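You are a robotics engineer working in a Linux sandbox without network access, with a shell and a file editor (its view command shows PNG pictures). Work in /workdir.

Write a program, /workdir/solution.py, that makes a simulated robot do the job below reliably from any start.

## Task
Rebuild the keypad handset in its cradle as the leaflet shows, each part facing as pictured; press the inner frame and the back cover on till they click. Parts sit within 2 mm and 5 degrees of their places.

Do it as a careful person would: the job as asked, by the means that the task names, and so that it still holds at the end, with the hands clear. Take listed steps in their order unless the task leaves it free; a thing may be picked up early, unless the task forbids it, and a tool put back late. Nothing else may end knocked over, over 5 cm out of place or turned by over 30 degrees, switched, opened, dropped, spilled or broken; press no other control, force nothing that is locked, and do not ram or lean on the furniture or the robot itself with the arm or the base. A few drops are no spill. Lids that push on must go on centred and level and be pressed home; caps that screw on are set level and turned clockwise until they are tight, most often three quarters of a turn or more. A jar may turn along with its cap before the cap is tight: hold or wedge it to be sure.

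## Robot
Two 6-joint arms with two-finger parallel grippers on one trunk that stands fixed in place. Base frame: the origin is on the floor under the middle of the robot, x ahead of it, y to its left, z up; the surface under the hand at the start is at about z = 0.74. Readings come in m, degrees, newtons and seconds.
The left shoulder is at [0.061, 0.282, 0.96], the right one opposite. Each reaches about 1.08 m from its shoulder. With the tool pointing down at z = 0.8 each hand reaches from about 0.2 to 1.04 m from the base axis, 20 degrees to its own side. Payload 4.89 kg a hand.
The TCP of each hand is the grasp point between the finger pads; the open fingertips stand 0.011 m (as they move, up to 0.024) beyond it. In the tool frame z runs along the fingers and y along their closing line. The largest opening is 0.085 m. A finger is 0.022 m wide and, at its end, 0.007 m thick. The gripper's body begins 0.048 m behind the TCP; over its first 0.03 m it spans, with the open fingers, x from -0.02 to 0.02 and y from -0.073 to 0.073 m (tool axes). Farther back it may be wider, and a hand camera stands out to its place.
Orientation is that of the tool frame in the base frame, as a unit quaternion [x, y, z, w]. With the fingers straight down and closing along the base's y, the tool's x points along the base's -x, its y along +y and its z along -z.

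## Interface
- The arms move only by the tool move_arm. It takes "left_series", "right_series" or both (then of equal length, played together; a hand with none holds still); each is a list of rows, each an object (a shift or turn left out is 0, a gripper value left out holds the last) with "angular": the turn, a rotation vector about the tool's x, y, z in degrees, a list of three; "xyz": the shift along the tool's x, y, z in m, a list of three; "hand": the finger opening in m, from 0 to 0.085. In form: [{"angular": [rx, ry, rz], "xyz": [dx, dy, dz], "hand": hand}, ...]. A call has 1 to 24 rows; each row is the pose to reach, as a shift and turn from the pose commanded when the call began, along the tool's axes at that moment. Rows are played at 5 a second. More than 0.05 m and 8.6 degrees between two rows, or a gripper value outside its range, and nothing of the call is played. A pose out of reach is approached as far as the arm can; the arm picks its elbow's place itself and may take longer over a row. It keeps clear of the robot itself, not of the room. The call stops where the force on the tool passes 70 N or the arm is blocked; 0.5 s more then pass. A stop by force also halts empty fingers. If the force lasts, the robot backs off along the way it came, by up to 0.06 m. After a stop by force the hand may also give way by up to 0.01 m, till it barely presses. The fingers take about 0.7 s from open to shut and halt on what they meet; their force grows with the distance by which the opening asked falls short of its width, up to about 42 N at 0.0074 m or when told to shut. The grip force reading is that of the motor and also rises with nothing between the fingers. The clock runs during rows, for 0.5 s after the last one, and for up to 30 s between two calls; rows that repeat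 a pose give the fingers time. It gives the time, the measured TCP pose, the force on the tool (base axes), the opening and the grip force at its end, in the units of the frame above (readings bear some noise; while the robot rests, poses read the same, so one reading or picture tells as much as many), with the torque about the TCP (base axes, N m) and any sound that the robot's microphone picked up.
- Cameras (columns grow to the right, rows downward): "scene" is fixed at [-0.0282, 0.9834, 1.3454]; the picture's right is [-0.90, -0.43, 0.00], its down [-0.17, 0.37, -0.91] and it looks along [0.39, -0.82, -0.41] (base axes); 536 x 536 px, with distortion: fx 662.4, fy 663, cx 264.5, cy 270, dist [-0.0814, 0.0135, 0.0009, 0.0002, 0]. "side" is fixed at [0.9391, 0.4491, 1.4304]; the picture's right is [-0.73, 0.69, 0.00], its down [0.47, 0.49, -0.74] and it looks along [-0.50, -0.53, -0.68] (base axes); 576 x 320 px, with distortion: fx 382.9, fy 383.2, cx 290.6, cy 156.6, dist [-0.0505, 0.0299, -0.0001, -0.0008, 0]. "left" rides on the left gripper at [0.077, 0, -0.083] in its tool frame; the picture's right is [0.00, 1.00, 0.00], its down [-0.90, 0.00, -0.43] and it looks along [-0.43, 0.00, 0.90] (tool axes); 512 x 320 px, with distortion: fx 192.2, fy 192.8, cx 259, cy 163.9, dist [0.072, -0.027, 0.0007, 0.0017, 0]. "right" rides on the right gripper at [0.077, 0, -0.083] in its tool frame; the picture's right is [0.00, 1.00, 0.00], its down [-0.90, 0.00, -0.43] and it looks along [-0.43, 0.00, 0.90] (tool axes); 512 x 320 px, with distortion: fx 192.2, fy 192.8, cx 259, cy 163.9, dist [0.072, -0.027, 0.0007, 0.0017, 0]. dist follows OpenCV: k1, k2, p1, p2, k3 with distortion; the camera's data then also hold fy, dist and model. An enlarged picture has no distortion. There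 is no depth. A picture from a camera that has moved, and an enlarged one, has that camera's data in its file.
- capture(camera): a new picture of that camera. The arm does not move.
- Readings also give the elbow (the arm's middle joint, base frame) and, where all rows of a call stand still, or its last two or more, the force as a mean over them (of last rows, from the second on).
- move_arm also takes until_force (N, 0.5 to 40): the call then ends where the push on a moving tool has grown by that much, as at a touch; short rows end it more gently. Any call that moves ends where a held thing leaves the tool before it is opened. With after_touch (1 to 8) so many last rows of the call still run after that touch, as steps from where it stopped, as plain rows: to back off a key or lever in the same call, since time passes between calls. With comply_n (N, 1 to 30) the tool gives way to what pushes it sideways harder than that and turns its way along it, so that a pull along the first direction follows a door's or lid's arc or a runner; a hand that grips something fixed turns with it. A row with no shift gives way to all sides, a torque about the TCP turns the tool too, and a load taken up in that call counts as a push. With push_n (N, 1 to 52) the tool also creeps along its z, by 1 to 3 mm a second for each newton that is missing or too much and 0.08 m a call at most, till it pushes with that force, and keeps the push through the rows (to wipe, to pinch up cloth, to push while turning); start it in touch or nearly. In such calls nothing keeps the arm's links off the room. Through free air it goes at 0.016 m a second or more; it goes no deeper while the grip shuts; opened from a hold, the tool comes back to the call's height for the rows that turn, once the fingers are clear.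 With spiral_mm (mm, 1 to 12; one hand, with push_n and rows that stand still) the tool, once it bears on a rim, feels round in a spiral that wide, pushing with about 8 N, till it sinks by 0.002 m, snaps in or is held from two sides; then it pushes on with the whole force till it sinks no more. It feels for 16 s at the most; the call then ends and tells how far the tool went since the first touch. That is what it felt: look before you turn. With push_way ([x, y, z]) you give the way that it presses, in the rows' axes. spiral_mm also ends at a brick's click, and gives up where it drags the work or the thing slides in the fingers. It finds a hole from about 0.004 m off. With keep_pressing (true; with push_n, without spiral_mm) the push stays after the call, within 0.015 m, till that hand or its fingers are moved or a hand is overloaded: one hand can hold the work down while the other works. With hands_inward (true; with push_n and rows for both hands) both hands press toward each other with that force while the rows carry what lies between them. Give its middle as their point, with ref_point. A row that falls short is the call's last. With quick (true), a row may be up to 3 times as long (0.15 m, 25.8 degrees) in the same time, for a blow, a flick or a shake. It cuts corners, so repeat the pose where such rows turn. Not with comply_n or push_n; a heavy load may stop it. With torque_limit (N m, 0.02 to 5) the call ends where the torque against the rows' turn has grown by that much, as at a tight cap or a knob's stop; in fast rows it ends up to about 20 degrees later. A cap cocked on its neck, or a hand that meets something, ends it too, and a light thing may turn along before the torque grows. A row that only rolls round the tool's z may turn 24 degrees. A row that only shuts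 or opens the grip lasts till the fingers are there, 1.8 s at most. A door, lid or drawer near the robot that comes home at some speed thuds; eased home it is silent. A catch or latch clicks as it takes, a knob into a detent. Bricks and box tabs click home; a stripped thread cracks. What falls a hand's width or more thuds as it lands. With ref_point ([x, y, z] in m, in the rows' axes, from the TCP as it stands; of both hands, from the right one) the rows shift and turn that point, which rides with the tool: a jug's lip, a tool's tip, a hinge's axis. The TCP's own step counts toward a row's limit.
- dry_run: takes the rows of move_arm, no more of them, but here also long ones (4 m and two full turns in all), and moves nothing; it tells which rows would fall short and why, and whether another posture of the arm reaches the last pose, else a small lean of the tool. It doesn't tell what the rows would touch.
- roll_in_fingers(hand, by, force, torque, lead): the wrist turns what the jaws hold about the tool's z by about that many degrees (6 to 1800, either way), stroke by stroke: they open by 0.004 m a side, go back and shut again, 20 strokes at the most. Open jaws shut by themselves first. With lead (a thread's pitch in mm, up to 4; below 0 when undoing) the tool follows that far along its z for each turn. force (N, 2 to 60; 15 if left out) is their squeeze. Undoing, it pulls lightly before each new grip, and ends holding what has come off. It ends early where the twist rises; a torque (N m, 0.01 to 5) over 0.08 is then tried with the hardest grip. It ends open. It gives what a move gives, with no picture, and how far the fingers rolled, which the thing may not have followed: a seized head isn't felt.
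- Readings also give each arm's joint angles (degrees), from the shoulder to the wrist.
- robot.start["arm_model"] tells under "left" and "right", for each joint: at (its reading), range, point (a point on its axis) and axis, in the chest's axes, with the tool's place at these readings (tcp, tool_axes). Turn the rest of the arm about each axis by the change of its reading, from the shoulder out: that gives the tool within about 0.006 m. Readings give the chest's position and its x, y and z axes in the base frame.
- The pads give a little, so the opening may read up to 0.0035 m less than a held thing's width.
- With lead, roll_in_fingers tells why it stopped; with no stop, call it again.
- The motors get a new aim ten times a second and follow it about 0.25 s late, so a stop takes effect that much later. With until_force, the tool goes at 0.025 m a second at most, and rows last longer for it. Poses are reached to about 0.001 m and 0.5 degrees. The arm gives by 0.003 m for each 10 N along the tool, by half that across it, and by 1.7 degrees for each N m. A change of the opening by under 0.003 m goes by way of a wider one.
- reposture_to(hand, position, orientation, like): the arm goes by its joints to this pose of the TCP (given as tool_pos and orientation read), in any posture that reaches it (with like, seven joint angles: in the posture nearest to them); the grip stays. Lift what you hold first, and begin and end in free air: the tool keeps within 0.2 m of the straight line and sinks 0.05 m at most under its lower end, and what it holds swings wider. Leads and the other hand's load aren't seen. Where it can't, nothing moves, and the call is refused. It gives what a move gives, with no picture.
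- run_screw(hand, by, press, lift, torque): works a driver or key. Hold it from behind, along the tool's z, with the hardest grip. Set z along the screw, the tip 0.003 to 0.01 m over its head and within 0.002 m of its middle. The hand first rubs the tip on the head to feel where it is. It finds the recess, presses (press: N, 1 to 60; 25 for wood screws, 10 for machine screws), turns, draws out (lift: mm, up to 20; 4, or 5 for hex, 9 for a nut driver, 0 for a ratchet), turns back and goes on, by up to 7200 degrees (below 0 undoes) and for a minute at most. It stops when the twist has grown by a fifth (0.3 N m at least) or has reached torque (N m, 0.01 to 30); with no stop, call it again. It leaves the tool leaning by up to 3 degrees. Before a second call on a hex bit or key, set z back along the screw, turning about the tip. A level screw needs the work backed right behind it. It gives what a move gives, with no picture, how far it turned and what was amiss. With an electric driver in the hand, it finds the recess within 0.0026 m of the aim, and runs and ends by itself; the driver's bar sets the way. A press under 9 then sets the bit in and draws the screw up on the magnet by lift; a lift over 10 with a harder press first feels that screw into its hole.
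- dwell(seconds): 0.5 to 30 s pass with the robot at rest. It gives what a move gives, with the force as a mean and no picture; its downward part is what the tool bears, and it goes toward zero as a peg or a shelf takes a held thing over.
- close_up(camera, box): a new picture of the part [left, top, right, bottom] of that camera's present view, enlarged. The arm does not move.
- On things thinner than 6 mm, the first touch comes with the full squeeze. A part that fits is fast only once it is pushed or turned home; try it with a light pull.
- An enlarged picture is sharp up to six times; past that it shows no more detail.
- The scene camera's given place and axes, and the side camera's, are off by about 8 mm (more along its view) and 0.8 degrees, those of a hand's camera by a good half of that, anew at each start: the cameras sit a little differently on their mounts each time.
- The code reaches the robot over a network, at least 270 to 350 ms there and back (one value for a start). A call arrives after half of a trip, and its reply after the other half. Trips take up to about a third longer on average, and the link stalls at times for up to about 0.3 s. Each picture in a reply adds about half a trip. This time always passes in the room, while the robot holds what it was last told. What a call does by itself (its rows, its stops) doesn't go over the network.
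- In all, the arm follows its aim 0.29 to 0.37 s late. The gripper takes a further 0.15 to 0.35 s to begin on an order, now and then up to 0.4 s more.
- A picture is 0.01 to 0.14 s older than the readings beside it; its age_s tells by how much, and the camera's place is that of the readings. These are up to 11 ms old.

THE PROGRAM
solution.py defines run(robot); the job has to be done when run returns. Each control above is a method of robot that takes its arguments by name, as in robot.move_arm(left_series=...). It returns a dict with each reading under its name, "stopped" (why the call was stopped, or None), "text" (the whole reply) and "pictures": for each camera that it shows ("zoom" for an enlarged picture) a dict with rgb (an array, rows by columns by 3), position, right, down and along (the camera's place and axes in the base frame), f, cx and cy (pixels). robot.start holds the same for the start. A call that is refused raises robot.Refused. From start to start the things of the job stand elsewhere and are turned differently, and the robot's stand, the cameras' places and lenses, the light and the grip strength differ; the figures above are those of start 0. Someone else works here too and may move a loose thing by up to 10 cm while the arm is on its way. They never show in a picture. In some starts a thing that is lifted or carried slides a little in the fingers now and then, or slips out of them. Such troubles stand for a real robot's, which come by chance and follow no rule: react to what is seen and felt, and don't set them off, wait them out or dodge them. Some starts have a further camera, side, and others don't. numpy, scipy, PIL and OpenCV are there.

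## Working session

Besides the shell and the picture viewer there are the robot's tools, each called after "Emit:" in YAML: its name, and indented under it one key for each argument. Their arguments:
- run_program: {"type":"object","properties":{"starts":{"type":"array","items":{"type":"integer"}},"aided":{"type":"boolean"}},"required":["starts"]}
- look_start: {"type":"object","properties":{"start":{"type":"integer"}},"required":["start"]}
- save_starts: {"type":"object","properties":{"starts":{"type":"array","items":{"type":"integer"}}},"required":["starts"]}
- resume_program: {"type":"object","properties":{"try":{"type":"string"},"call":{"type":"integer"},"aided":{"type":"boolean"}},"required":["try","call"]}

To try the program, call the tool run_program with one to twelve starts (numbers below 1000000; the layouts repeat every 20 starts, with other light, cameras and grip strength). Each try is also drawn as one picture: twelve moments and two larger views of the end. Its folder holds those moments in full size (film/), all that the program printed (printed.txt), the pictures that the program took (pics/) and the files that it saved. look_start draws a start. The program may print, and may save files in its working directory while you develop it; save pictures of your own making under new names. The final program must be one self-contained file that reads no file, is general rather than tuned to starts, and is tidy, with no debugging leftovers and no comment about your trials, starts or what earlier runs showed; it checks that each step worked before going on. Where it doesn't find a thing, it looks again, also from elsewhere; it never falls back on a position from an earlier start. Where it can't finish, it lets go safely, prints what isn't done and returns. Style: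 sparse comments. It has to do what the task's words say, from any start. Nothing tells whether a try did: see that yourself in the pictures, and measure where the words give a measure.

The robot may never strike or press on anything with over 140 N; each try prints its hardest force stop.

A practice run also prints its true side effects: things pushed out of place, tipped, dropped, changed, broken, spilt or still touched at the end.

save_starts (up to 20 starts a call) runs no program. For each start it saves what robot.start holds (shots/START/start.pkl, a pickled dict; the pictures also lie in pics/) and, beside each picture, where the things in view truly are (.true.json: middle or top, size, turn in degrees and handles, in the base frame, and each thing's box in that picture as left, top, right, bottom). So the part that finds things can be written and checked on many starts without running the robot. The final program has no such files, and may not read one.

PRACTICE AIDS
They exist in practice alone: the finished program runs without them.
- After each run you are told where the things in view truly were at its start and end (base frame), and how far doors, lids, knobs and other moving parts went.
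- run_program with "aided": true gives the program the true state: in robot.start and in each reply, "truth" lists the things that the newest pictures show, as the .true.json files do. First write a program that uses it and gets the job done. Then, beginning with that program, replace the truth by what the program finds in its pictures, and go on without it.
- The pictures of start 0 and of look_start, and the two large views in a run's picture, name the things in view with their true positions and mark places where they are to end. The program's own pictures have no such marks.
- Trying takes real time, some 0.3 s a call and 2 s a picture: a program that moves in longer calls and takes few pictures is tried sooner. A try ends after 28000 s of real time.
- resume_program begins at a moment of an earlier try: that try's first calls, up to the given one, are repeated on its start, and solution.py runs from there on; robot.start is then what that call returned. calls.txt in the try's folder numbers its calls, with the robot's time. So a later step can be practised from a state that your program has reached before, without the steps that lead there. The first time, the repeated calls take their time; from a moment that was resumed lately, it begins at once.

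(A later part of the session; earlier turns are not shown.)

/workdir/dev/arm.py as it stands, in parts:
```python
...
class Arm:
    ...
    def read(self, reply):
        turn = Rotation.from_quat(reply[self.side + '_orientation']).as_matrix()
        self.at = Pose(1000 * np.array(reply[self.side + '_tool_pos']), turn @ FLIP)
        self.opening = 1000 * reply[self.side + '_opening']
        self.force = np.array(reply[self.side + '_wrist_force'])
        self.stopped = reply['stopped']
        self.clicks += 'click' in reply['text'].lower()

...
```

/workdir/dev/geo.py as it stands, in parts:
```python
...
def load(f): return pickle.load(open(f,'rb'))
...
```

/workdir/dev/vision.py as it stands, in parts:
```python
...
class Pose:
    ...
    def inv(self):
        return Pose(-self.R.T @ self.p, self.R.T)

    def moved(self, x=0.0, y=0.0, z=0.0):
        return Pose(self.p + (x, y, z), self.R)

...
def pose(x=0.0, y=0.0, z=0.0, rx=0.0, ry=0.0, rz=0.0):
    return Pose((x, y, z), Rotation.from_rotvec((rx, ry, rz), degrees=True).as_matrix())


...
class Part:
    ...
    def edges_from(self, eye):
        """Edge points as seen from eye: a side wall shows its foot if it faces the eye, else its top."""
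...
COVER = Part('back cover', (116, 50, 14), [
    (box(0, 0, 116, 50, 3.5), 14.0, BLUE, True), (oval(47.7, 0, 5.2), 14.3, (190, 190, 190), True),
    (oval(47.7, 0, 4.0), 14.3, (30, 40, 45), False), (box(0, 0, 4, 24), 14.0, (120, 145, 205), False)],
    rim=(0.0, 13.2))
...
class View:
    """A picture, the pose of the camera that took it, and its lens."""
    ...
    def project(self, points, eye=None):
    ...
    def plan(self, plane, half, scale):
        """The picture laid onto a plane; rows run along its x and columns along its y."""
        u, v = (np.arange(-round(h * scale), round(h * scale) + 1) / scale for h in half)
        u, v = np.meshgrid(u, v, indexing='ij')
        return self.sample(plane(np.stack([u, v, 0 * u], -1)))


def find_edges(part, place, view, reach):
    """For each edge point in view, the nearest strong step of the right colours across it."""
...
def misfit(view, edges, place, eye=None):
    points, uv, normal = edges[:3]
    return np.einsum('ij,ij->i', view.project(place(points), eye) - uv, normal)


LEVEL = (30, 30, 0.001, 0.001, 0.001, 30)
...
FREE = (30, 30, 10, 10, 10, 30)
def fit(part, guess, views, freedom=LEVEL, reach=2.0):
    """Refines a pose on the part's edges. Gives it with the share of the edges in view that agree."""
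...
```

```bash
cd /workdir; sed -n '207,235p;322,351p' runs/015*/trace.txt | cut -c1-220 | sed "s/{'comply_n': 8, 'until_force': 6}/C/"; grep -e '----' -e before runs/015*/log.txt | tail -22 | cut -c1-200
```

```text
207 340.9 right 2 [ 0.06 -1.18  7.66] [0. 0. 0.] None C -> [412.5  50.3 797.3] [0.4, 0.1, 0.0] 0.0459 11.9 []
208 342.9 right 5 [0. 0. 0.] [0. 0. 0.] None {'push_n': 2.5} -> [412.6  50.4 792.1] [0.3, -0.8, -0.6] 0.0459 12.4 []
209 344.9 right 5 [0. 0. 0.] [0. 0. 0.] None {'push_n': 2.5} -> [412.5  50.4 789.9] [-0.1, 0.0, 2.0] 0.0459 12.0 []
210 346.8 right 5 [0. 0. 0.] [0. 0. 0.] None {'push_n': 2.5} -> [412.4  50.3 789.9] [0.4, -0.9, 2.3] 0.0459 11.8 []
211 close_up {'camera': 'right', 'box': [121, 112, 374, 271]}
212 349.5 right 2 [0. 0. 0.] [0. 0. 0.] 0.049 {} -> [412.3  50.2 788.7] [-0.2, 0.2, 1.0] 0.0497 0.1 []
213 351.3 right 4 [  0.1  -0.1 -12. ] [0. 0. 0.] None C -> [412.1  50.  801.2] [-0.3, 0.1, -0.2] 0.0497 0.0 []
214 close_up {'camera': 'right', 'box': [128, 109, 368, 259]}
215 353.0 right 1 [  0.1   -0.1  -12.62] [0. 0. 0.] None {} -> [412.8  49.2 813.4] [0.3, -0.6, 0.5] 0.0497 0.1 []
216 354.9 right 4 [-45.1    1.06 -21.59] [-0.34 -0.46 -0.11] 0.07 {} -> [457.3  50.1 833.5] [-0.3, -0.1, -0.2] 0.0706 0.1 []
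217 close_up {'camera': 'right', 'box': [106, 19, 392, 198]}
218 357.6 right 2 [48.46  0.33 19.55] [-0.17 -0.02  0.53] 0.0 {} -> [408.8  50.8 813.7] [0.4, 0.4, 0.4] 0.0002 20.8 []
219 359.2 right 3 [ 0.   -0.78  8.5 ] [ 0.34 -0.34 -0.  ] 0.0 {} -> [408.6  49.5 805.4] [-0.5, 0.1, 0.3] 0.0002 20.3 []
220 360.9 right 3 [-0.14  0.59  9.2 ] [0. 0. 0.] None C -> [409.6  50.4 796.5] [0.2, -0.3, -0.8] 0.0002 20.6 []
221 362.2 right 2 [ 0.43 -0.17  0.15] [0. 0. 0.] None C -> [409.   49.7 796. ] [0.4, 0.5, 0.7] 0.0002 20.6 []
222 364.3 right 5 [0. 0. 0.] [0. 0. 0.] None {'push_n': 3} -> [408.9  49.8 793.3] [0.6, -0.2, 2.0] 0.0002 23.3 ['heard: snap']
223 366.4 right 5 [0. 0. 0.] [0. 0. 0.] None {'push_n': 3} -> [408.7  50.2 793.2] [-1.0, -0.6, 4.6] 0.0002 22.5 []
224 369.0 right 8 [0. 0. 0.] [0. 0. 0.] None {'push_n': 6} -> [408.8  50.3 793.2] [-1.5, -1.2, 5.4] 0.0002 23.3 []
225 371.6 right 8 [0. 0. 0.] [0. 0. 0.] None {'push_n': 10} -> [408.8  50.3 793.1] [-1.8, -2.5, 10.0] 0.0002 23.2 []
226 374.3 right 8 [0. 0. 0.] [0. 0. 0.] None {'push_n': 15} -> [409.   50.4 793.3] [-2.2, -2.5, 14.7] 0.0002 22.8 []
227 376.9 right 8 [0. 0. 0.] [0. 0. 0.] None {'push_n': 20} -> [409.1  50.6 793.2] [-4.0, -3.4, 19.4] 0.0002 23.0 []
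228 379.6 right 8 [0. 0. 0.] [0. 0. 0.] None {'push_n': 25} -> [409.2  50.7 793.1] [-2.6, -3.4, 26.3] 0.0002 23.1 []
229 382.1 right 8 [0. 0. 0.] [0. 0. 0.] None {'push_n': 30} -> [409.3  50.8 793. ] [-3.3, -4.3, 30.2] 0.0002 22.8 []
230 384.8 right 8 [0. 0. 0.] [0. 0. 0.] None {'push_n': 40} -> [409.4  51.1 792.6] [-6.1, -6.9, 38.6] 0.0002 23.1 []
231 387.4 right 8 [0. 0. 0.] [0. 0. 0.] None {'push_n': 50} -> [409.6  51.4 792.5] [-7.4, -7.9, 48.5] 0.0002 23.4 []
232 389.4 right 5 [ -0.09   0.   -15.  ] [0. 0. 0.] None {} -> [409.8  51.5 792.9] [-1.3, -1.8, 14.2] 0.0002 23.0 []
233 390.5 right 1 [ -0.08   0.   -21.03] [0. 0. 0.] None {} -> [409.   50.9 808.6] [-0.5, 0.8, -0.4] 0.0002 20.7 []
234 392.3 right 4 [-49.15  -0.79 -25.92] [-0.11  0.11 -0.11] 0.07 {} -> [458.  49. 835.] [0.0, 0.2, 0.2] 0.0702 0.0 []
235 close_up {'camera': 'right', 'box': [107, 18, 393, 196]}
322 529.2 right 2 [-0.27  0.07 -0.14] [0. 0. 0.] None C -> [413.3  50.2 804.2] [-0.1, -0.4, -0.4] 0.05 12.2 []
323 530.6 right 2 [ 0.12 -0.13  0.15] [0. 0. 0.] None C -> [413.4  49.9 803.6] [-0.4, -0.2, -0.1] 0.05 12.4 []
324 532.7 right 5 [0. 0. 0.] [0. 0. 0.] None {'push_n': 2.5} -> [413.5  50.  799.5] [-0.1, -0.1, 0.7] 0.05 12.1 []
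325 534.6 right 5 [0. 0. 0.] [0. 0. 0.] None {'push_n': 2.5} -> [413.2  50.2 794.4] [0.5, -0.4, 0.4] 0.05 12.3 []
326 536.6 right 5 [0. 0. 0.] [0. 0. 0.] None {'push_n': 2.5} -> [413.6  50.2 790.5] [0.7, 1.2, -0.4] 0.05 12.6 []
327 538.6 right 5 [0. 0. 0.] [0. 0. 0.] None {'push_n': 2.5} -> [413.6  50.2 790. ] [-1.1, -0.2, 2.8] 0.05 12.5 []
328 540.6 right 5 [0. 0. 0.] [0. 0. 0.] None {'push_n': 2.5} -> [413.6  50.2 790. ] [0.1, 0.4, 2.7] 0.05 12.6 []
329 close_up {'camera': 'right', 'box': [107, 110, 383, 282]}
330 543.4 right 2 [0. 0. 0.] [0. 0. 0.] 0.053 {} -> [412.9  49.8 789.3] [1.0, -0.6, 0.7] 0.0534 0.1 ['heard: snap']
331 545.1 right 4 [  0.05   0.17 -12.  ] [0. 0. 0.] None C -> [413.   49.9 801.2] [-0.2, 0.4, 0.8] 0.0534 0.1 []
332 close_up {'camera': 'right', 'box': [116, 106, 376, 269]}
333 547.0 right 1 [  0.02   0.17 -12.38] [0. 0. 0.] None {} -> [412.6  49.6 814.2] [-0.2, 0.2, -0.1] 0.0534 0.0 []
334 548.8 right 4 [-45.46   0.88 -16.92] [ 0.8  -0.11 -0.23] 0.07 {} -> [459.2  51.  829.8] [-0.2, 0.2, -0.4] 0.0701 0.0 []
335 close_up {'camera': 'right', 'box': [86, 7, 404, 206]}
336 551.9 right 4 [45.67 -0.91 16.22] [ 0.1  -0.2  -0.17] 0.0 {} -> [412.7  49.7 814. ] [-0.3, -0.3, -0.7] 0.0001 26.8 []
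337 553.6 right 3 [-0.66  0.65  9.3 ] [0. 0. 0.] None C -> [413.5  50.1 804.7] [-0.3, 0.0, -0.5] 0.0001 26.6 []
338 555.6 right 5 [0. 0. 0.] [0. 0. 0.] None {'push_n': 3} -> [413.4  50.3 801.8] [-0.4, -1.1, 4.1] 0.0001 22.6 []
339 557.6 right 5 [0. 0. 0.] [0. 0. 0.] None {'push_n': 3} -> [413.6  50.5 801.8] [0.2, -0.3, 3.3] 0.0001 22.4 []
340 560.2 right 8 [0. 0. 0.] [0. 0. 0.] None {'push_n': 6} -> [413.5  50.5 801.6] [0.2, -0.2, 6.9] 0.0001 22.4 []
341 562.8 right 8 [0. 0. 0.] [0. 0. 0.] None {'push_n': 10} -> [413.6  50.8 801.5] [0.4, -0.4, 9.8] 0.0001 23.0 []
342 565.4 right 8 [0. 0. 0.] [0. 0. 0.] None {'push_n': 15} -> [414.1  51.1 801.2] [-1.3, -1.6, 13.6] 0.0001 22.5 []
343 568.0 right 8 [0. 0. 0.] [0. 0. 0.] None {'push_n': 20} -> [414.4  51.3 801.1] [-7.8, -6.3, 38.2] 0.0001 22.9 []
344 570.6 right 8 [0. 0. 0.] [0. 0. 0.] None {'push_n': 25} -> [414.4  51.4 801.3] [-0.5, -1.3, 23.7] 0.0001 22.3 []
345 573.2 right 8 [0. 0. 0.] [0. 0. 0.] None {'push_n': 30} -> [414.5  51.5 801.2] [-2.4, -2.5, 30.1] 0.0001 22.6 []
346 575.8 right 8 [0. 0. 0.] [0. 0. 0.] None {'push_n': 40} -> [414.6  51.6 801.1] [-4.8, -5.6, 39.5] 0.0001 23.2 []
347 578.4 right 8 [0. 0. 0.] [0. 0. 0.] None {'push_n': 50} -> [415.   51.8 800.8] [-5.0, -7.1, 49.7] 0.0001 22.2 []
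348 580.5 right 6 [ -0.12  -0.   -15.  ] [0. 0. 0.] None {} -> [415.   51.9 801.1] [1.2, -0.2, 11.1] 0.0001 22.7 []
349 581.8 right 1 [ -0.1   -0.03 -12.83] [0. 0. 0.] None {} -> [413.   50.3 807.1] [0.7, 0.2, -0.9] 0.0001 26.3 []
350 583.6 right 4 [-45.48  -0.33 -23.76] [-0.34  0.23  0.23] 0.07 {} -> [459.2  50.6 830.2] [0.5, -0.2, -0.6] 0.0702 0.0 []
351 close_up {'camera': 'right', 'box': [87, 8, 404, 206]}
[120 v36 205s] before main board [412.76 294.92 755.18] [ 0.   -0.    0.06] 0.90
[144 v41 241s] ---- vibration motor ((0.91 [338.25 215.09 754.93] 0) (0.73 [378.25 132.29 754.93] 0) (0.13 [386.25 366.69 754.93] 0))
[149 v43 249s] before vibration motor [337.88 214.91 755.58] [-0.  0. -0.] 1.00
[149 v43 249s] before vibration motor [338.04 214.92 755.18] [0. 0. 0.] 1.00
[166 v48 274s] ---- camera ((0.67 [399.85 282.69 754.93] 0) (0.64 [413.45 214.69 754.93] 15) (0.19 [486.65 219.09 754.93] 15))
[171 v50 282s] before camera [388.02 289.01 754.91] [-0.    0.    0.27] 0.15
[171 v50 282s] before camera [387.96 290.25 755.18] [-0.   -0.   -0.02] 0.14
[194 v56 320s] ---- inner frame ((0.68 [412.88 -45.11 754.93] 0) (0.44 [381.22 -43.44 754.93] 180) (0.35 [446.22 -45.11 754.93] 0))
[199 v58 328s] before inner frame [412.95 -45.27 755.3 ] [-0.18  0.05  0.02] 0.98
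[199 v58 328s] before inner frame [413.01 -45.27 755.18] [-0.   -0.    0.03] 0.97
[235 v64 392s] ---- SIM card ((0.78 [ 427.46 -120.63  754.93] -3) (0.22 [ 324.81 -110.91  754.93] 69) (0.18 [ 322.99 -127.31  754.93] 151))
[240 v66 401s] before SIM card [ 428.25 -119.88  755.03] [ 0.   -0.   -0.29] 0.98
[240 v66 401s] before SIM card [ 428.17 -119.9   755.18] [ 0.   -0.   -0.04] 0.93
[258 v71 428s] ---- loudspeaker ((0.64 [ 492.23 -120.95  754.93] 0) (0.34 [ 434.75 -120.95  754.93] 0) (0.34 [408.82 -46.69 754.93] 90))
[263 v73 436s] before loudspeaker [ 493.5  -119.94  754.72] [-0.   -0.    0.14] 1.00
[263 v73 436s] before loudspeaker [ 493.34 -119.97  755.18] [-0.   -0.    0.24] 1.00
[279 v78 460s] ---- battery ((0.69 [ 343.36 -120.75  754.93] 0) (-0.01 [ 319.74 -119.44  754.93] 165) (-0.15 [ 366.97 -122.07  754.93] -4))
[284 v80 467s] before battery [ 343.2  -119.87  755.51] [-0.1   0.57 -0.16] 0.99
[284 v80 467s] before battery [ 343.33 -119.88  755.18] [-0.    0.   -0.17] 0.98
[306 v85 499s] ---- back cover ((0.69 [ 397.88 -233.44  747.93] 96) (-0.06 [ 392.88 -198.44  747.93] 100) (-0.12 [ 402.88 -268.44  747.93] -80))
[311 v87 510s] before back cover [ 399.1  -233.89  747.43] [ 0.31  1.25 97.4 ] 0.59
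[311 v87 510s] before back cover [ 399.1  -233.89  747.43] [ 0.31  1.25 97.4 ] 0.59
```

View /workdir/runs/015_start1/film.png

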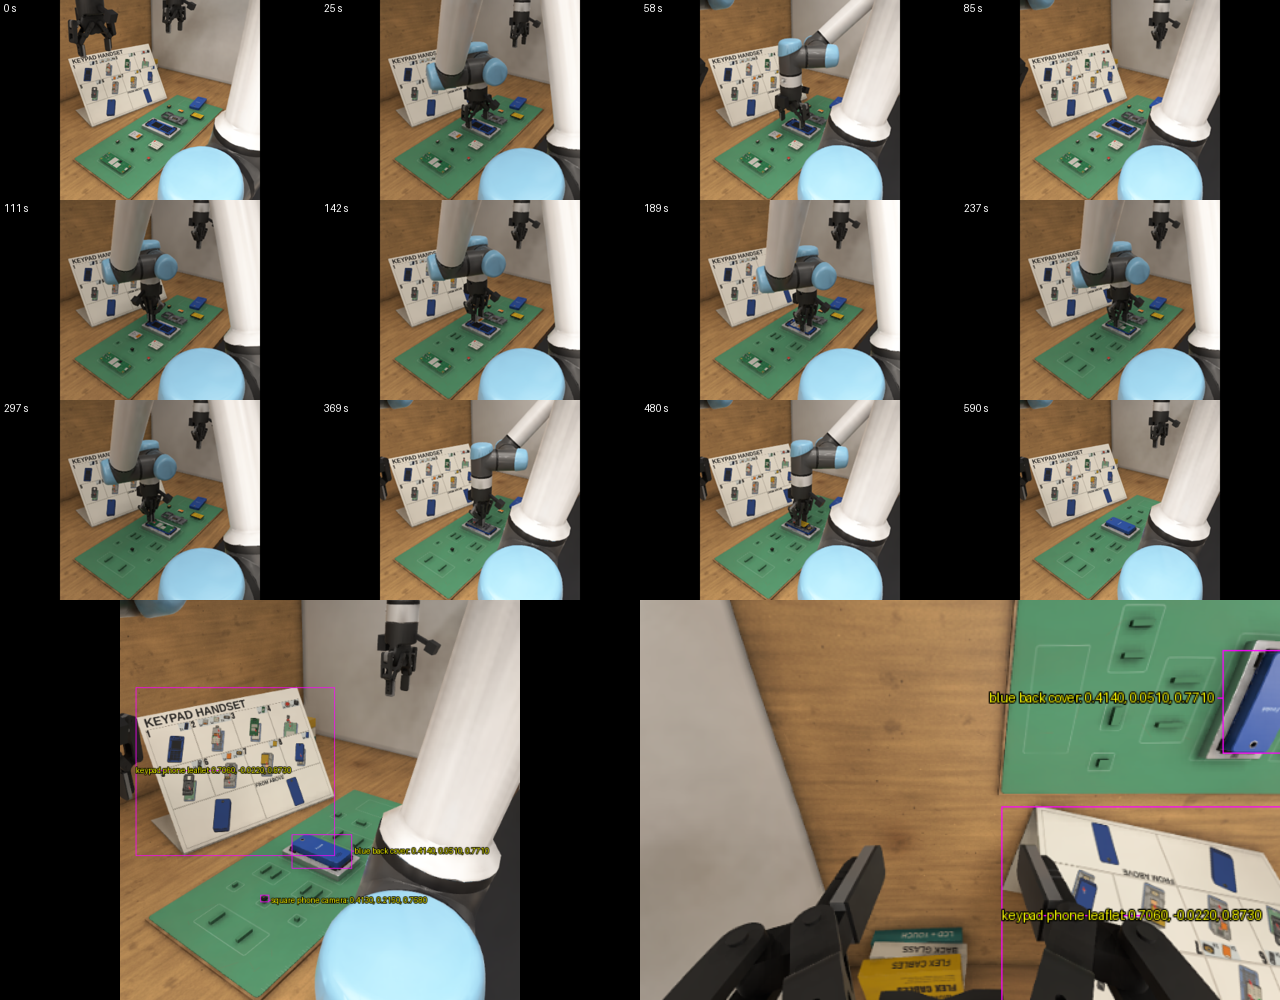

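```bash
cd /workdir; cat > /tmp/a.py <<'EOF'
import pickle, json, glob, numpy as np
s = pickle.load(open('shots/0/start.pkl','rb'))
for side in ('left','right'):
    print(side, s['arm_model'][side]['range'], s['arm_model'][side]['at'])
print(s.keys()); print(s['text'][-600:])
for i in range(20):
    s = pickle.load(open(f'shots/{i}/start.pkl','rb'))
    T = {}
    for f in glob.glob(f'shots/{i}/**/*.true.json', recursive=True):
        d = json.load(open(f))
        for t in (d if isinstance(d, list) else d.get('things', d)):
            T[t['name']] = t
    g = lambda k: next((t for n, t in T.items() if k in n), None)
    c, v, l = g('cradle'), g('cover'), g('leaflet')
    print(i, c['middle'], 'cover', v and (np.round(np.array(v['middle']) - c['middle'], 3), v['turn'] if 'turn' in v else v), 'leaf', l and (np.round(np.array(l['middle']) - c['middle'], 3), l.get('turn')), s['chest position'], list(s['pictures']), s['left_tool_pos'], s['right_tool_pos'])
print(l)
EOF
python3 /tmp/a.py | cut -c1-330
```

```text
left [[-170.0, 170.0], [-95.0, 112.0], [0.0, 0.0], [2.0, 164.0], [-66.0, 273.0], [-170.0, 170.0], [-175.0, 175.0]] [-0.34, -0.84, 0.0, 97.73, 96.9, 90.0, -0.34]
right [[-170.0, 170.0], [-95.0, 112.0], [0.0, 0.0], [2.0, 164.0], [-66.0, 273.0], [-170.0, 170.0], [-175.0, 175.0]] [3.96, -4.26, 0.0, 107.9, 103.64, 90.0, 3.96]
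dict_keys(['stopped', 'text', 'time', 'left_tool_pos', 'left_orientation', 'left_wrist_force', 'left_wrist_torque', 'left_opening', 'left_finger_force', 'left_joint angles', 'left_elbow', 'right_tool_pos', 'right_orientation', 'right_wrist_force', 'right_wrist_torque', 'right_opening', 'right_finger_force', 'right_joint angles',
0.9, -0.4]
left_wrist_torque: [-0.01, 0.01, -0.02]
left_opening: 0.0853
left_finger_force: 0.1
left_joint angles: [-0.3, -0.8, 0.0, 97.7, 96.9, 90.0, -0.3]
left_elbow: [0.0548, 0.4135, 1.3842]
right_tool_pos: [0.4991, -0.2553, 1.0494]
right_orientation: [0.0, 1.0, 0.0, 0.0]
right_wrist_force: [0.6, 0.4, -0.7]
right_wrist_torque: [-0.06, -0.03, -0.01]
right_opening: 0.0853
right_finger_force: 0.0
right_joint angles: [4.0, -4.3, 0.0, 107.9, 103.6, 90.0, 4.0]
right_elbow: [0.0265, -0.4146, 1.3839]
chest position: [-0.0001, 0.0, 0.96]
chest axes: [[1.0, 0.0, 0.0], [0.0, 1.0, 0.0], [0.0, 0.0, 1.0]]Traceback (most recent call last):
  File "/tmp/a.py", line 15, in <module>
    print(i, c['middle'], 'cover', v and (np.round(np.array(v['middle']) - c['middle'], 3), v['turn'] if 'turn' in v else v), 'leaf', l and (np.round(np.array(l['middle']) - c['middle'], 3), l.get('turn')), s['chest position'], list(s['pictures']), s['left_tool_pos'], s['right_tool_pos'])
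             ~^^^^^^^^^^
KeyError: 'middle'
```

```bash
cd /workdir; f=$(ls shots/0/pics/*scene*.true.json shots/0/*scene*.true.json 2>/dev/null | head -1); echo $f; head -c 700 $f; python3 - <<'EOF'
import pickle, json, glob, numpy as np
for i in range(20):
    s = pickle.load(open(f'shots/{i}/start.pkl','rb'))
    T = {}
    for f in glob.glob(f'shots/{i}/**/*.true.json', recursive=True):
        d = json.load(open(f))
        for t in (d if isinstance(d, list) else d.get('things', d)):
            T[t['name']] = t
    g = lambda k: next((t for n, t in T.items() if k in n), None)
    c, v, l = g('cradle'), g('cover'), g('leaflet')
    if i == 0: print(c, l)
    P = lambda t: np.array([x for k, x in t.items() if isinstance(x, list) and len(x) == 3][0])
    A = lambda t: [x for k, x in t.items() if 'turn' in k or 'yaw' in k]
    print(i, P(c), 'cover', v and (np.round(P(v) - P(c), 3), A(v)), 'leaf', l and (np.round(P(l) - P(c), 3), A(l)), s['chest position'], len(s['pictures']), s['left_tool_pos'], s['right_tool_pos'])
EOF
```

```text
shots/0/pics/000_scene.true.json
{"time_s": 0.0, "things": [{"name": "white keypad", "centre": [0.463, 0.145, 0.756], "size": [0.038, 0.042, 0.003], "yaw": -90.0, "tilt": 0, "foot_top_z": [0.755, 0.758], "box": [201, 346, 232, 362]}, {"name": "silver display", "centre": [0.563, 0.145, 0.756], "size": [0.036, 0.044, 0.003], "yaw": -90.0, "tilt": 0, "foot_top_z": [0.755, 0.758], "box": [152, 333, 183, 349]}, {"name": "small black earpiece", "centre": [0.588, 0.215, 0.756], "size": [0.015, 0.008, 0.003], "yaw": -90.0, "tilt": 0, "foot_top_z": [0.755, 0.758], "box": [129, 353, 137, 359]}, {"name": "green main board", "centre": [0.513, 0.295, 0.756], "size": [0.044, 0.109, 0.003], "yaw": -90.0, "tilt": 0, "foot_top_z": [0.755, 0{'name': 'aluminium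 cradle', 'centre': [0.513, 0.05, 0.757], 'size': [0.076, 0.142, 0.018], 'yaw': -90.0, 'tilt': 0, 'foot_top_z': [0.748, 0.766], 'box': [101, 50, 165, 129]} {'name': 'keypad phone leaflet', 'centre': [0.803, -0.01, 0.873], 'size': [0.42, 0.193, 0.265], 'yaw': -85.0, 'tilt': 0, 'foot_top_z': [0.74, 1.005], 'box': [-11, 168, 230, 334]}
0 [0.513 0.05  0.757] cover (array([ 0.024, -0.341, -0.004]), [-26.0]) leaf (array([ 0.29 , -0.06 ,  0.116]), [-85.0]) [-0.0001, 0.0, 0.96] 4 [0.5439, 0.2891, 1.0959] [0.4991, -0.2553, 1.0494]
1 [0.413 0.05  0.757] cover (array([-0.014, -0.284, -0.002]), [8.0]) leaf (array([ 0.293, -0.072,  0.116]), [-103.0]) [0.0, -0.0002, 0.9601] 4 [0.5057, 0.2418, 1.0959] [0.5244, -0.1974, 1.0993]
2 [ 0.413 -0.05   0.757] cover (array([-0.068, -0.284, -0.002]), [-4.0]) leaf (array([ 0.304, -0.042,  0.116]), [-89.0]) [0.0, 0.0, 0.96] 4 [0.626, 0.1804, 1.0376] [0.5659, -0.3708, 1.0646]Traceback (most recent call last):
  File "<stdin>", line 14, in <module>
  File "<stdin>", line 12, in <lambda>
AttributeError: 'NoneType' object has no attribute 'items'
```

```bash
cd /workdir; python3 - <<'EOF'
import pickle, json, glob, numpy as np
for i in range(20):
    s = pickle.load(open(f'shots/{i}/start.pkl','rb'))
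    T = {}
    for f in glob.glob(f'shots/{i}/**/*.true.json', recursive=True):
        for t in json.load(open(f))['things']:
            T[t['name']] = t
    g = lambda k: next((t for n, t in T.items() if k in n), None)
    c, v, l = g('work board'), g('cover'), g('leaflet')
    P = lambda t: np.array(t['centre']) * 1000
    print(i, P(c), c['yaw'], 'cover', v and (P(v) - P(c), (v['yaw'] + 270) % 360 - 180, v['tilt']), 'leaf', l and (P(l) - P(c), l['yaw']), len(s['pictures']), s['left_tool_pos'], s['right_tool_pos'])
    if i == 0:
        for n, t in T.items(): print('   ', n, t['size'], t['foot_top_z'])
EOF
```

```text
0 [513.  50. 747.] -90.0 cover (array([  24., -341.,    6.]), 64.0, 6) leaf (array([290., -60., 126.]), -85.0) 4 [0.5439, 0.2891, 1.0959] [0.4991, -0.2553, 1.0494]
    white keypad [0.038, 0.042, 0.003] [0.755, 0.758]
    silver display [0.036, 0.044, 0.003] [0.755, 0.758]
    small black earpiece [0.015, 0.008, 0.003] [0.755, 0.758]
    green main board [0.044, 0.109, 0.003] [0.755, 0.758]
    square phone camera [0.01, 0.01, 0.007] [0.755, 0.762]
    round vibration motor [0.012, 0.012, 0.003] [0.755, 0.758]
    gold loudspeaker [0.02, 0.014, 0.004] [0.755, 0.759]
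    orange sim card [0.015, 0.025, 0.001] [0.755, 0.756]
    yellow battery [0.034, 0.053, 0.005] [0.755, 0.76]
    grey inner frame [0.046, 0.112, 0.008] [0.755, 0.763]
    blue back cover [0.05, 0.116, 0.014] [0.74, 0.766]
    blue front shell [0.05, 0.116, 0.009] [0.762, 0.771]
    aluminium cradle [0.076, 0.142, 0.018] [0.748, 0.766]
    green work board [0.64, 0.27, 0.015] [0.74, 0.755]
    keypad phone leaflet [0.42, 0.193, 0.265] [0.74, 1.005]
1 [413.  50. 747.] -90.0 cover (array([ -14., -284.,    8.]), 98.0, 0) leaf (array([293., -72., 126.]), -103.0) 4 [0.5057, 0.2418, 1.0959] [0.5244, -0.1974, 1.0993]
2 [413. -50. 747.] -90.0 cover (array([ -68., -284.,    8.]), 86.0, 0) leaf (array([304., -42., 126.]), -89.0) 4 [0.626, 0.1804, 1.0376] [0.5659, -0.3708, 1.0646]Traceback (most recent call last):
  File "<stdin>", line 11, in <module>
  File "<stdin>", line 10, in <lambda>
TypeError: 'NoneType' object is not subscriptable
```

```bash
cd /workdir; python3 - <<'EOF'
import pickle, json, glob, numpy as np
for i in range(20):
    s = pickle.load(open(f'shots/{i}/start.pkl','rb'))
    T = {}
    for f in glob.glob(f'shots/{i}/**/*.true.json', recursive=True):
        for t in json.load(open(f))['things']:
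            T[t['name']] = t
    g = lambda k: next((t for n, t in T.items() if k in n), None)
    c, v, l = g('work board') or g('cradle') or g('shell'), g('cover'), g('leaflet')
    P = lambda t: np.array(t['centre']) * 1000
    if not c: print(i, list(T)); continue
    print(i, P(c), c['yaw'], 'cover', v and (P(v) - P(c), (v['yaw'] + 270) % 360 - 180, v['tilt']), 'leaf', l and (P(l) - P(c), l['yaw']), len(s['pictures']), s['left_tool_pos'], s['right_tool_pos'])
EOF
```

```text
0 [513.  50. 747.] -90.0 cover (array([  24., -341.,    6.]), 64.0, 6) leaf (array([290., -60., 126.]), -85.0) 4 [0.5439, 0.2891, 1.0959] [0.4991, -0.2553, 1.0494]
1 [413.  50. 747.] -90.0 cover (array([ -14., -284.,    8.]), 98.0, 0) leaf (array([293., -72., 126.]), -103.0) 4 [0.5057, 0.2418, 1.0959] [0.5244, -0.1974, 1.0993]
2 [413. -50. 747.] -90.0 cover (array([ -68., -284.,    8.]), 86.0, 0) leaf (array([304., -42., 126.]), -89.0) 4 [0.626, 0.1804, 1.0376] [0.5659, -0.3708, 1.0646]
3 ['white keypad', 'silver display', 'small black earpiece', 'green main board', 'square phone camera', 'round vibration motor', 'gold loudspeaker', 'orange sim card', 'yellow battery', 'grey inner frame', 'blue back cover', 'keypad phone leaflet', 'yellow spares carton', 'white spares carton', 'teal spares carton']
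4 [463.  50. 747.] -90.0 cover (array([  47., -333.,    6.]), 159.0, 8) leaf (array([270.,  78., 126.]), -88.0) 4 [0.5645, 0.2016, 1.0378] [0.6717, -0.31, 1.0314]
5 [463. -50. 747.] -90.0 cover (array([ 105., -283.,    8.]), 90.0, 0) leaf (array([295.,  21., 126.]), -94.0) 4 [0.6209, 0.1064, 0.9966] [0.6311, -0.4181, 1.0125]
6 [613.  50. 747.] -90.0 cover (array([  19., -331.,    7.]), -35.0, 7) leaf None 4 [0.5789, 0.3031, 1.0686] [0.5163, -0.218, 1.033]
7 [413.  50. 747.] -90.0 cover (array([ -44., -315.,    8.]), -80.0, 0) leaf (array([290.,  26., 126.]), -91.0) 4 [0.5173, 0.2967, 1.0028] [0.6257, -0.1741, 1.0596]
8 [513.  50. 747.] -90.0 cover (array([ -42., -312.,    8.]), 128.0, 0) leaf (array([271., -39., 126.]), -90.0) 4 [0.5021, 0.2492, 1.064] [0.6614, -0.2342, 1.0616]
9 [513.   0. 747.] -90.0 cover (array([ -34., -284.,    8.]), 76.0, 0) leaf (array([296.,   4., 126.]), -87.0) 4 [0.5377, 0.158, 1.0062] [0.4944, -0.2641, 1.1021]
10 ['white keypad', 'silver display', 'small black earpiece', 'green main board', 'square phone camera', 'round vibration motor', 'gold loudspeaker', 'orange sim card', 'yellow battery', 'grey inner frame', 'blue back cover', 'keypad phone leaflet', 'yellow spares carton']
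11 ['white keypad', 'silver display', 'small black earpiece', 'green main board', 'square phone camera', 'round vibration motor', 'gold loudspeaker', 'orange sim card', 'yellow battery', 'grey inner frame', 'blue back cover', 'keypad phone leaflet']
12 [413.  50. 747.] -90.0 cover (array([ -12., -333.,    6.]), 143.0, 7) leaf (array([287.,   1., 126.]), -87.0) 4 [0.5221, 0.2044, 1.0732] [0.5018, -0.2497, 1.0321]
13 [413.  50. 747.] -90.0 cover (array([ -20., -315.,    8.]), -71.0, 0) leaf (array([294.,  20., 126.]), -82.0) 4 [0.6384, 0.2973, 1.0195] [0.5352, -0.1661, 1.0467]
14 [413.  50. 747.] -90.0 cover (array([  20., -278.,    8.]), 177.0, 0) leaf (array([284., -13., 126.]), -83.0) 4 [0.5591, 0.2859, 1.025] [0.5291, -0.1845, 1.0597]
15 [413.  50. 757.] -90.0 cover (array([ -38., -278.,   -2.]), -179.0, 0) leaf (array([298.,   9., 116.]), -86.0) 4 [0.6966, 0.2794, 1.0116] [0.6264, -0.2953, 1.0751]
16 [413.  50. 747.] -90.0 cover (array([  40., -271.,    8.]), 7.0, 0) leaf (array([264., -38., 126.]), -92.0) 4 [0.5138, 0.2243, 1.0096] [0.5342, -0.1693, 1.0882]
17 [463.  50. 747.] -90.0 cover (array([ -43., -292.,    8.]), 37.0, 0) leaf (array([276., -76., 126.]), -94.0) 4 [0.6494, 0.3108, 1.0] [0.596, -0.1593, 1.0086]
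18 [463.  50. 747.] -90.0 cover (array([ -69., -280.,    8.]), 85.0, 0) leaf (array([306., -37., 126.]), -80.0) 4 [0.639, 0.2373, 1.0687] [0.6174, -0.1625, 1.0567]
19 [413.  50. 747.] -90.0 cover (array([  33., -256.,    8.]), 127.0, 0) leaf (array([300., -14., 126.]), -95.0) 4 [0.5125, 0.2265, 1.0705] [0.5209, -0.2069, 1.0996]
```

```bash
cd /workdir; cat > dev/ov.py <<'EOF'
import sys, pickle, numpy as np, cv2
exec(open('/workdir/dev/vision.py').read())
np.set_printoptions(precision=2, suppress=True, linewidth=200)
def load(run, i):
    d = pickle.load(open(f'{run}/views.pkl', 'rb'))[i]
    rgb = cv2.imread(f'{run}/v{i:03d}.png')[::-1, ::-1, ::-1]
    v = View(dict(rgb=rgb, f=d['f'][0], fy=d['f'][1], cx=d['centre'][0], cy=d['centre'][1], dist=d['dist']), Pose(*d['eye']))
    v.hand = Pose(*d['hand'])
    return v
def overlay(part, place, v, k=3, span=0.6):
    img = cv2.resize(v.rgb.astype(np.uint8), None, fx=k, fy=k, interpolation=cv2.INTER_CUBIC)
    e = find_edges(part, place, v, span)
    pts = v.project(place(part.edges_from(place.inv()(v.eye.p))))
    ok = np.zeros(len(pts), bool); ok[e[4]] = np.abs(misfit(v, e, place)) < 0.25
    for p, good, hit in zip(pts, ok, e[4]):
        cv2.circle(img, tuple(int(round((c + 0.5) * k - 0.5)) for c in p), 1, (0, 255, 0) if good else (255, 255, 0) if hit else (255, 0, 0), -1)
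    return img[::-1, ::-1, ::-1]
def sheet(imgs, cols, out='/tmp/m.png'):
    while len(imgs) % cols: imgs.append(np.zeros_like(imgs[0]))
    cv2.imwrite(out, np.vstack([np.hstack(imgs[i:i + cols]) for i in range(0, len(imgs), cols)]))
EOF
cat > /tmp/a.py <<'EOF'
exec(open('/workdir/dev/ov.py').read())
R = 'runs/015_start1'
V = {i: load(R, i) for i in (86, 87, 89, 93)}
p, s = fit(COVER, pose(399.1, -233.9, 748, rz=97.4), [V[86], V[87]], FREE); print(p.p, p.turn, s)
q, s = fit(COVER, pose(413.9, 51, 763.5), [V[93]], FREE); print(q.p, q.turn, s)
h, s = fit(COVER, V[89].hand * pose(0, 0, -26), [V[89]], FREE); print(h.p, h.turn, s)
sheet([overlay(COVER, p, V[86], 2), overlay(COVER, p, V[87], 2), overlay(COVER, h, V[89], 2), overlay(COVER, q, V[93], 2)], 2)
EOF
python3 /tmp/a.py
```

```text
[ 399.01 -233.88  747.5 ] [ 0.99  2.08 97.32] 0.5880952380952381
[413.94  51.08 763.38] [ 0.19  0.26 -0.1 ] 0.6571428571428571
[413.79  49.9  785.27] [-0.12 -0.11  0.06] 0.680952380952381
```

View /tmp/m.png

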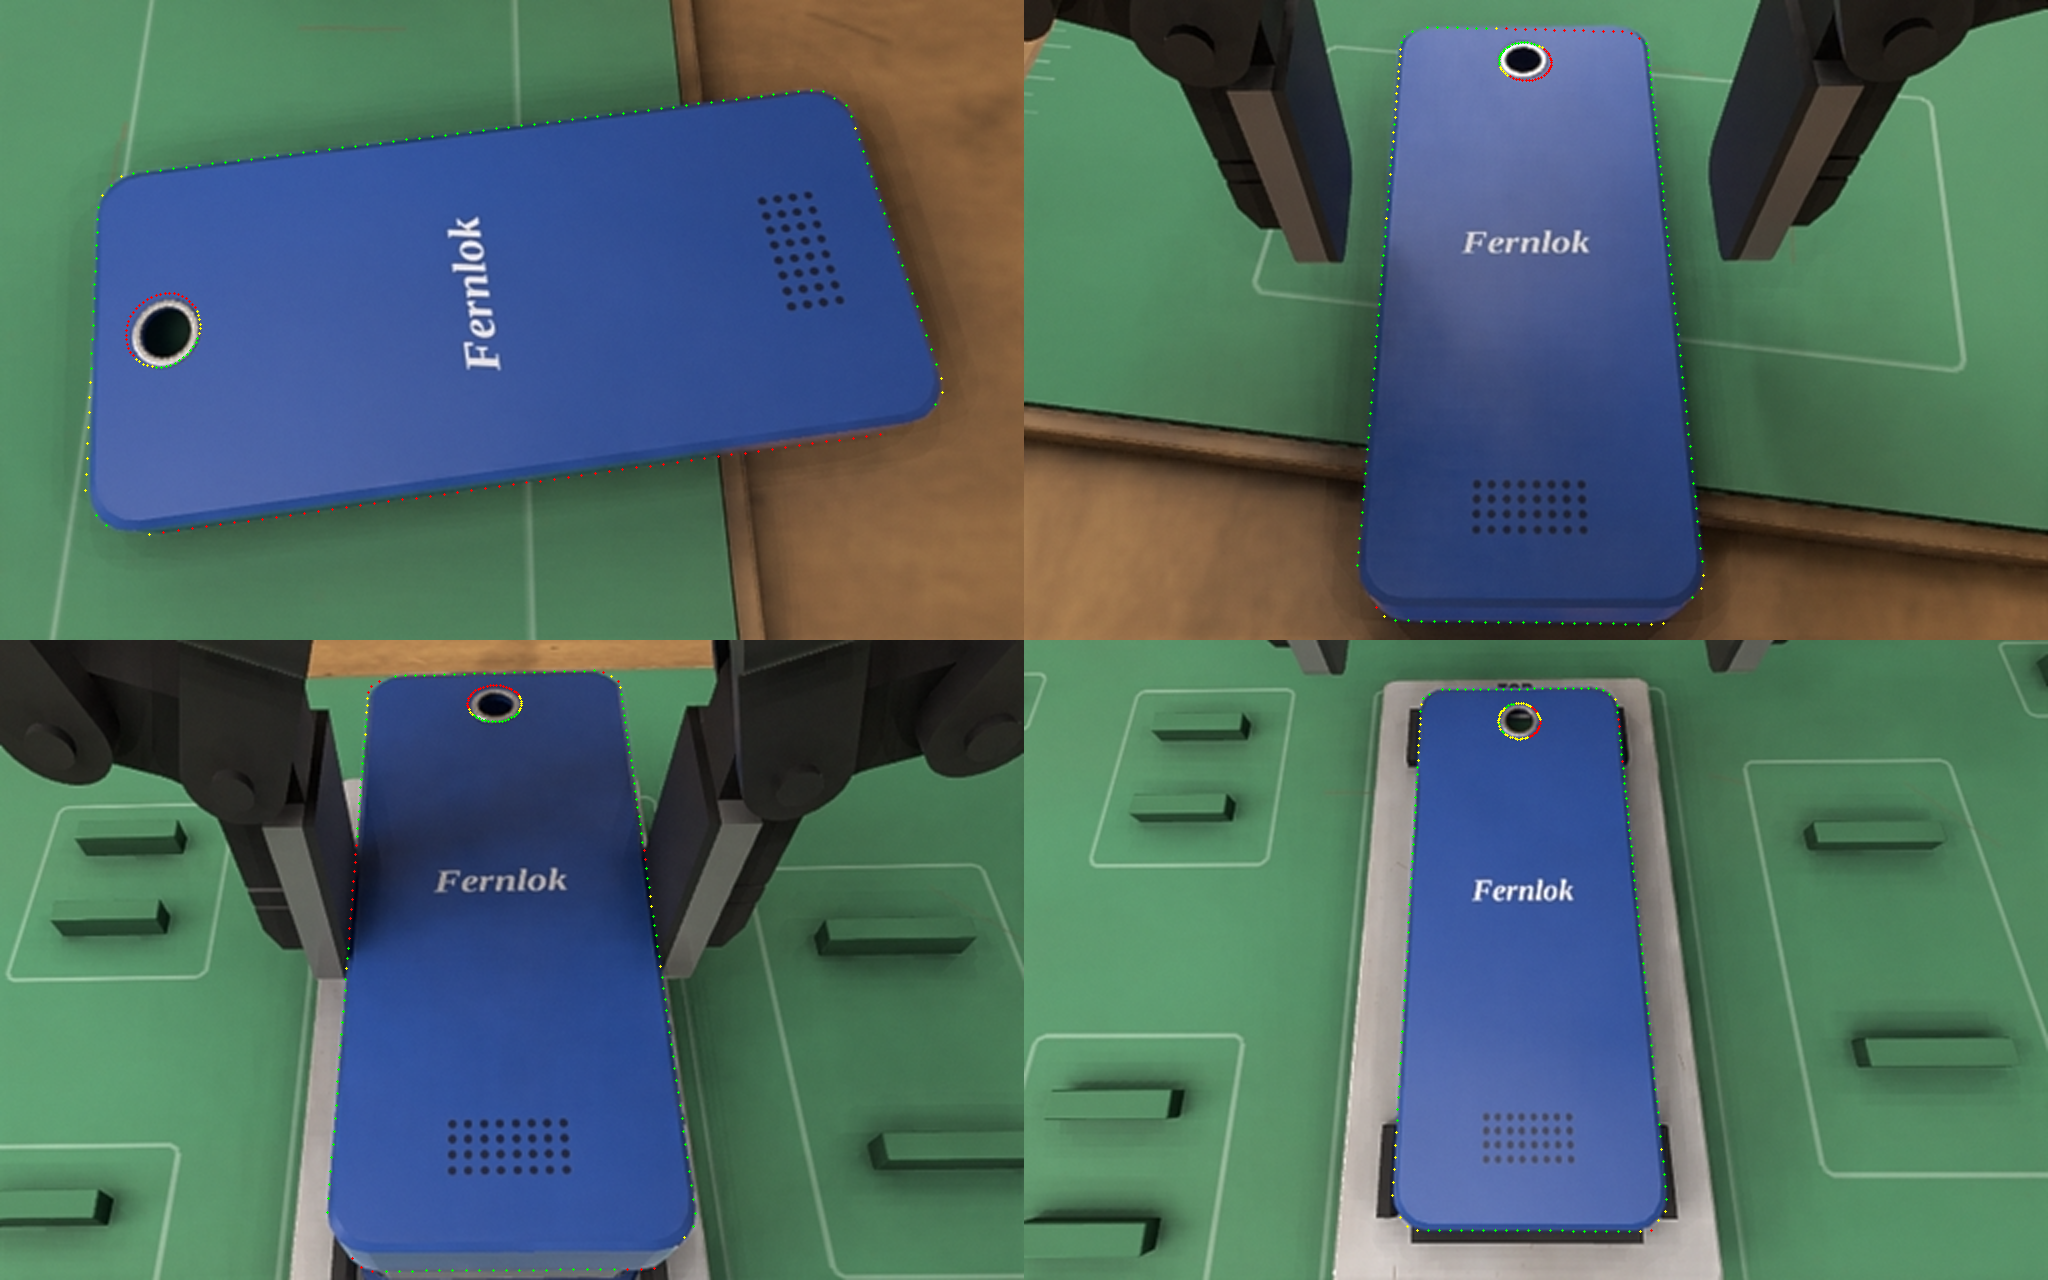

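```bash
cd /workdir; cat > /tmp/a.py <<'EOF'
exec(open('/workdir/dev/ov.py').read())
R = 'runs/015_start1'
imgs = []
for i, g in ((86, pose(399.1, -233.9, 748, rz=97.4)), (87, pose(399.1, -233.9, 748, rz=97.4)), (93, pose(413.9, 51, 763.7)), (92, pose(413.3, 50.3, 763.8))):
    v = load(R, i)
    p, s = fit(COVER, g, [v], LEVEL); print(p.p, p.turn, s)
    k = 8
    img, _ = v.plan(p.moved(z=14), (62, 28), k)
    g = img.mean(-1)
    # dots
    bg = cv2.medianBlur(img[..., 2].astype(np.uint8), 31).astype(float)
    m = ((bg - img[..., 2]) > 0.25 * bg).astype(np.uint8)
    n, lab, st, cen = cv2.connectedComponentsWithStats(m)
    D = np.array([(cen[j][1] / k - 62, cen[j][0] / k - 28, np.sqrt(st[j, 4] / np.pi) / k) for j in range(1, n) if 20 < st[j, 4] < 300 and -52 < cen[j][1] / k - 62 < -30 and abs(cen[j][0] / k - 28) < 15])
    print(len(D), D.mean(0), np.sort(D[:, 0]).reshape(4, -1).mean(1) if len(D) == 32 else '', np.sort(D[:, 1]).reshape(8, -1).mean(1) if len(D) == 32 else '')
    r = img[..., 0]
    sub = r[(62 + 40) * k:(62 + 55) * k, (28 - 8) * k:(28 + 8) * k]
    m = (sub > (np.percentile(sub, 92) + np.median(sub)) / 2).astype(np.uint8)
    cs, _ = cv2.findContours(m, cv2.RETR_LIST, cv2.CHAIN_APPROX_NONE)
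    for c in cs:
        if len(c) > 80:
            (a, b), (w, h), _ = cv2.fitEllipse(c); print('  ring', b / k + 40, a / k - 8, w / k / 2, h / k / 2)
    imgs.append(img[::-1, ::-1, ::-1].astype(np.uint8))
sheet(imgs, 4)
EOF
python3 /tmp/a.py
```

```text
[ 399.93 -234.13  748.  ] [-0.   -0.   97.58] 0.40476190476190477
32 [-43.32   0.86   0.6 ] [-46.82 -44.45 -42.17 -39.84] [-7.   -4.71 -2.5  -0.29  2.    4.2   6.49  8.69]
  ring 47.709876537323 0.8053045272827148 3.619992256164551 3.648709535598755
  ring 47.75867319107056 0.8728628158569336 4.553947925567627 4.5847930908203125
[ 399.2  -233.82  748.  ] [-0.    0.   97.52] 0.7571428571428571
32 [-43.54   0.03   0.58] [-47.03 -44.67 -42.39 -40.07] [-7.85 -5.53 -3.35 -1.13  1.16  3.37  5.65  7.88]
  ring 47.50772762298584 -0.016433238983154297 3.618180751800537 3.6384027004241943
  ring 47.53660726547241 0.031131744384765625 4.571181774139404 4.682195663452148
[414.01  51.07 763.7 ] [ 0.    0.   -0.06] 0.6476190476190476
32 [-43.39   0.07   0.48] [-46.88 -44.53 -42.23 -39.93] [-7.82 -5.51 -3.3  -1.1   1.21  3.4   5.73  7.93]
  ring 47.680994510650635 0.040053367614746094 3.4470603466033936 3.587493419647217
  ring 47.57573652267456 0.06883716583251953 4.6878509521484375 4.91408109664917
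[413.46  50.3  763.8 ] [ 0.    0.   -0.05] 0.6095238095238096
32 [-43.41   0.06   0.47] [-46.91 -44.56 -42.25 -39.94] [-7.83 -5.5  -3.3  -1.09  1.2   3.4   5.71  7.9 ]
  ring 47.614832401275635 0.10685920715332031 3.447993278503418 3.5920708179473877
  ring 47.5255446434021 0.07367801666259766 4.659879207611084 4.902901649475098
```

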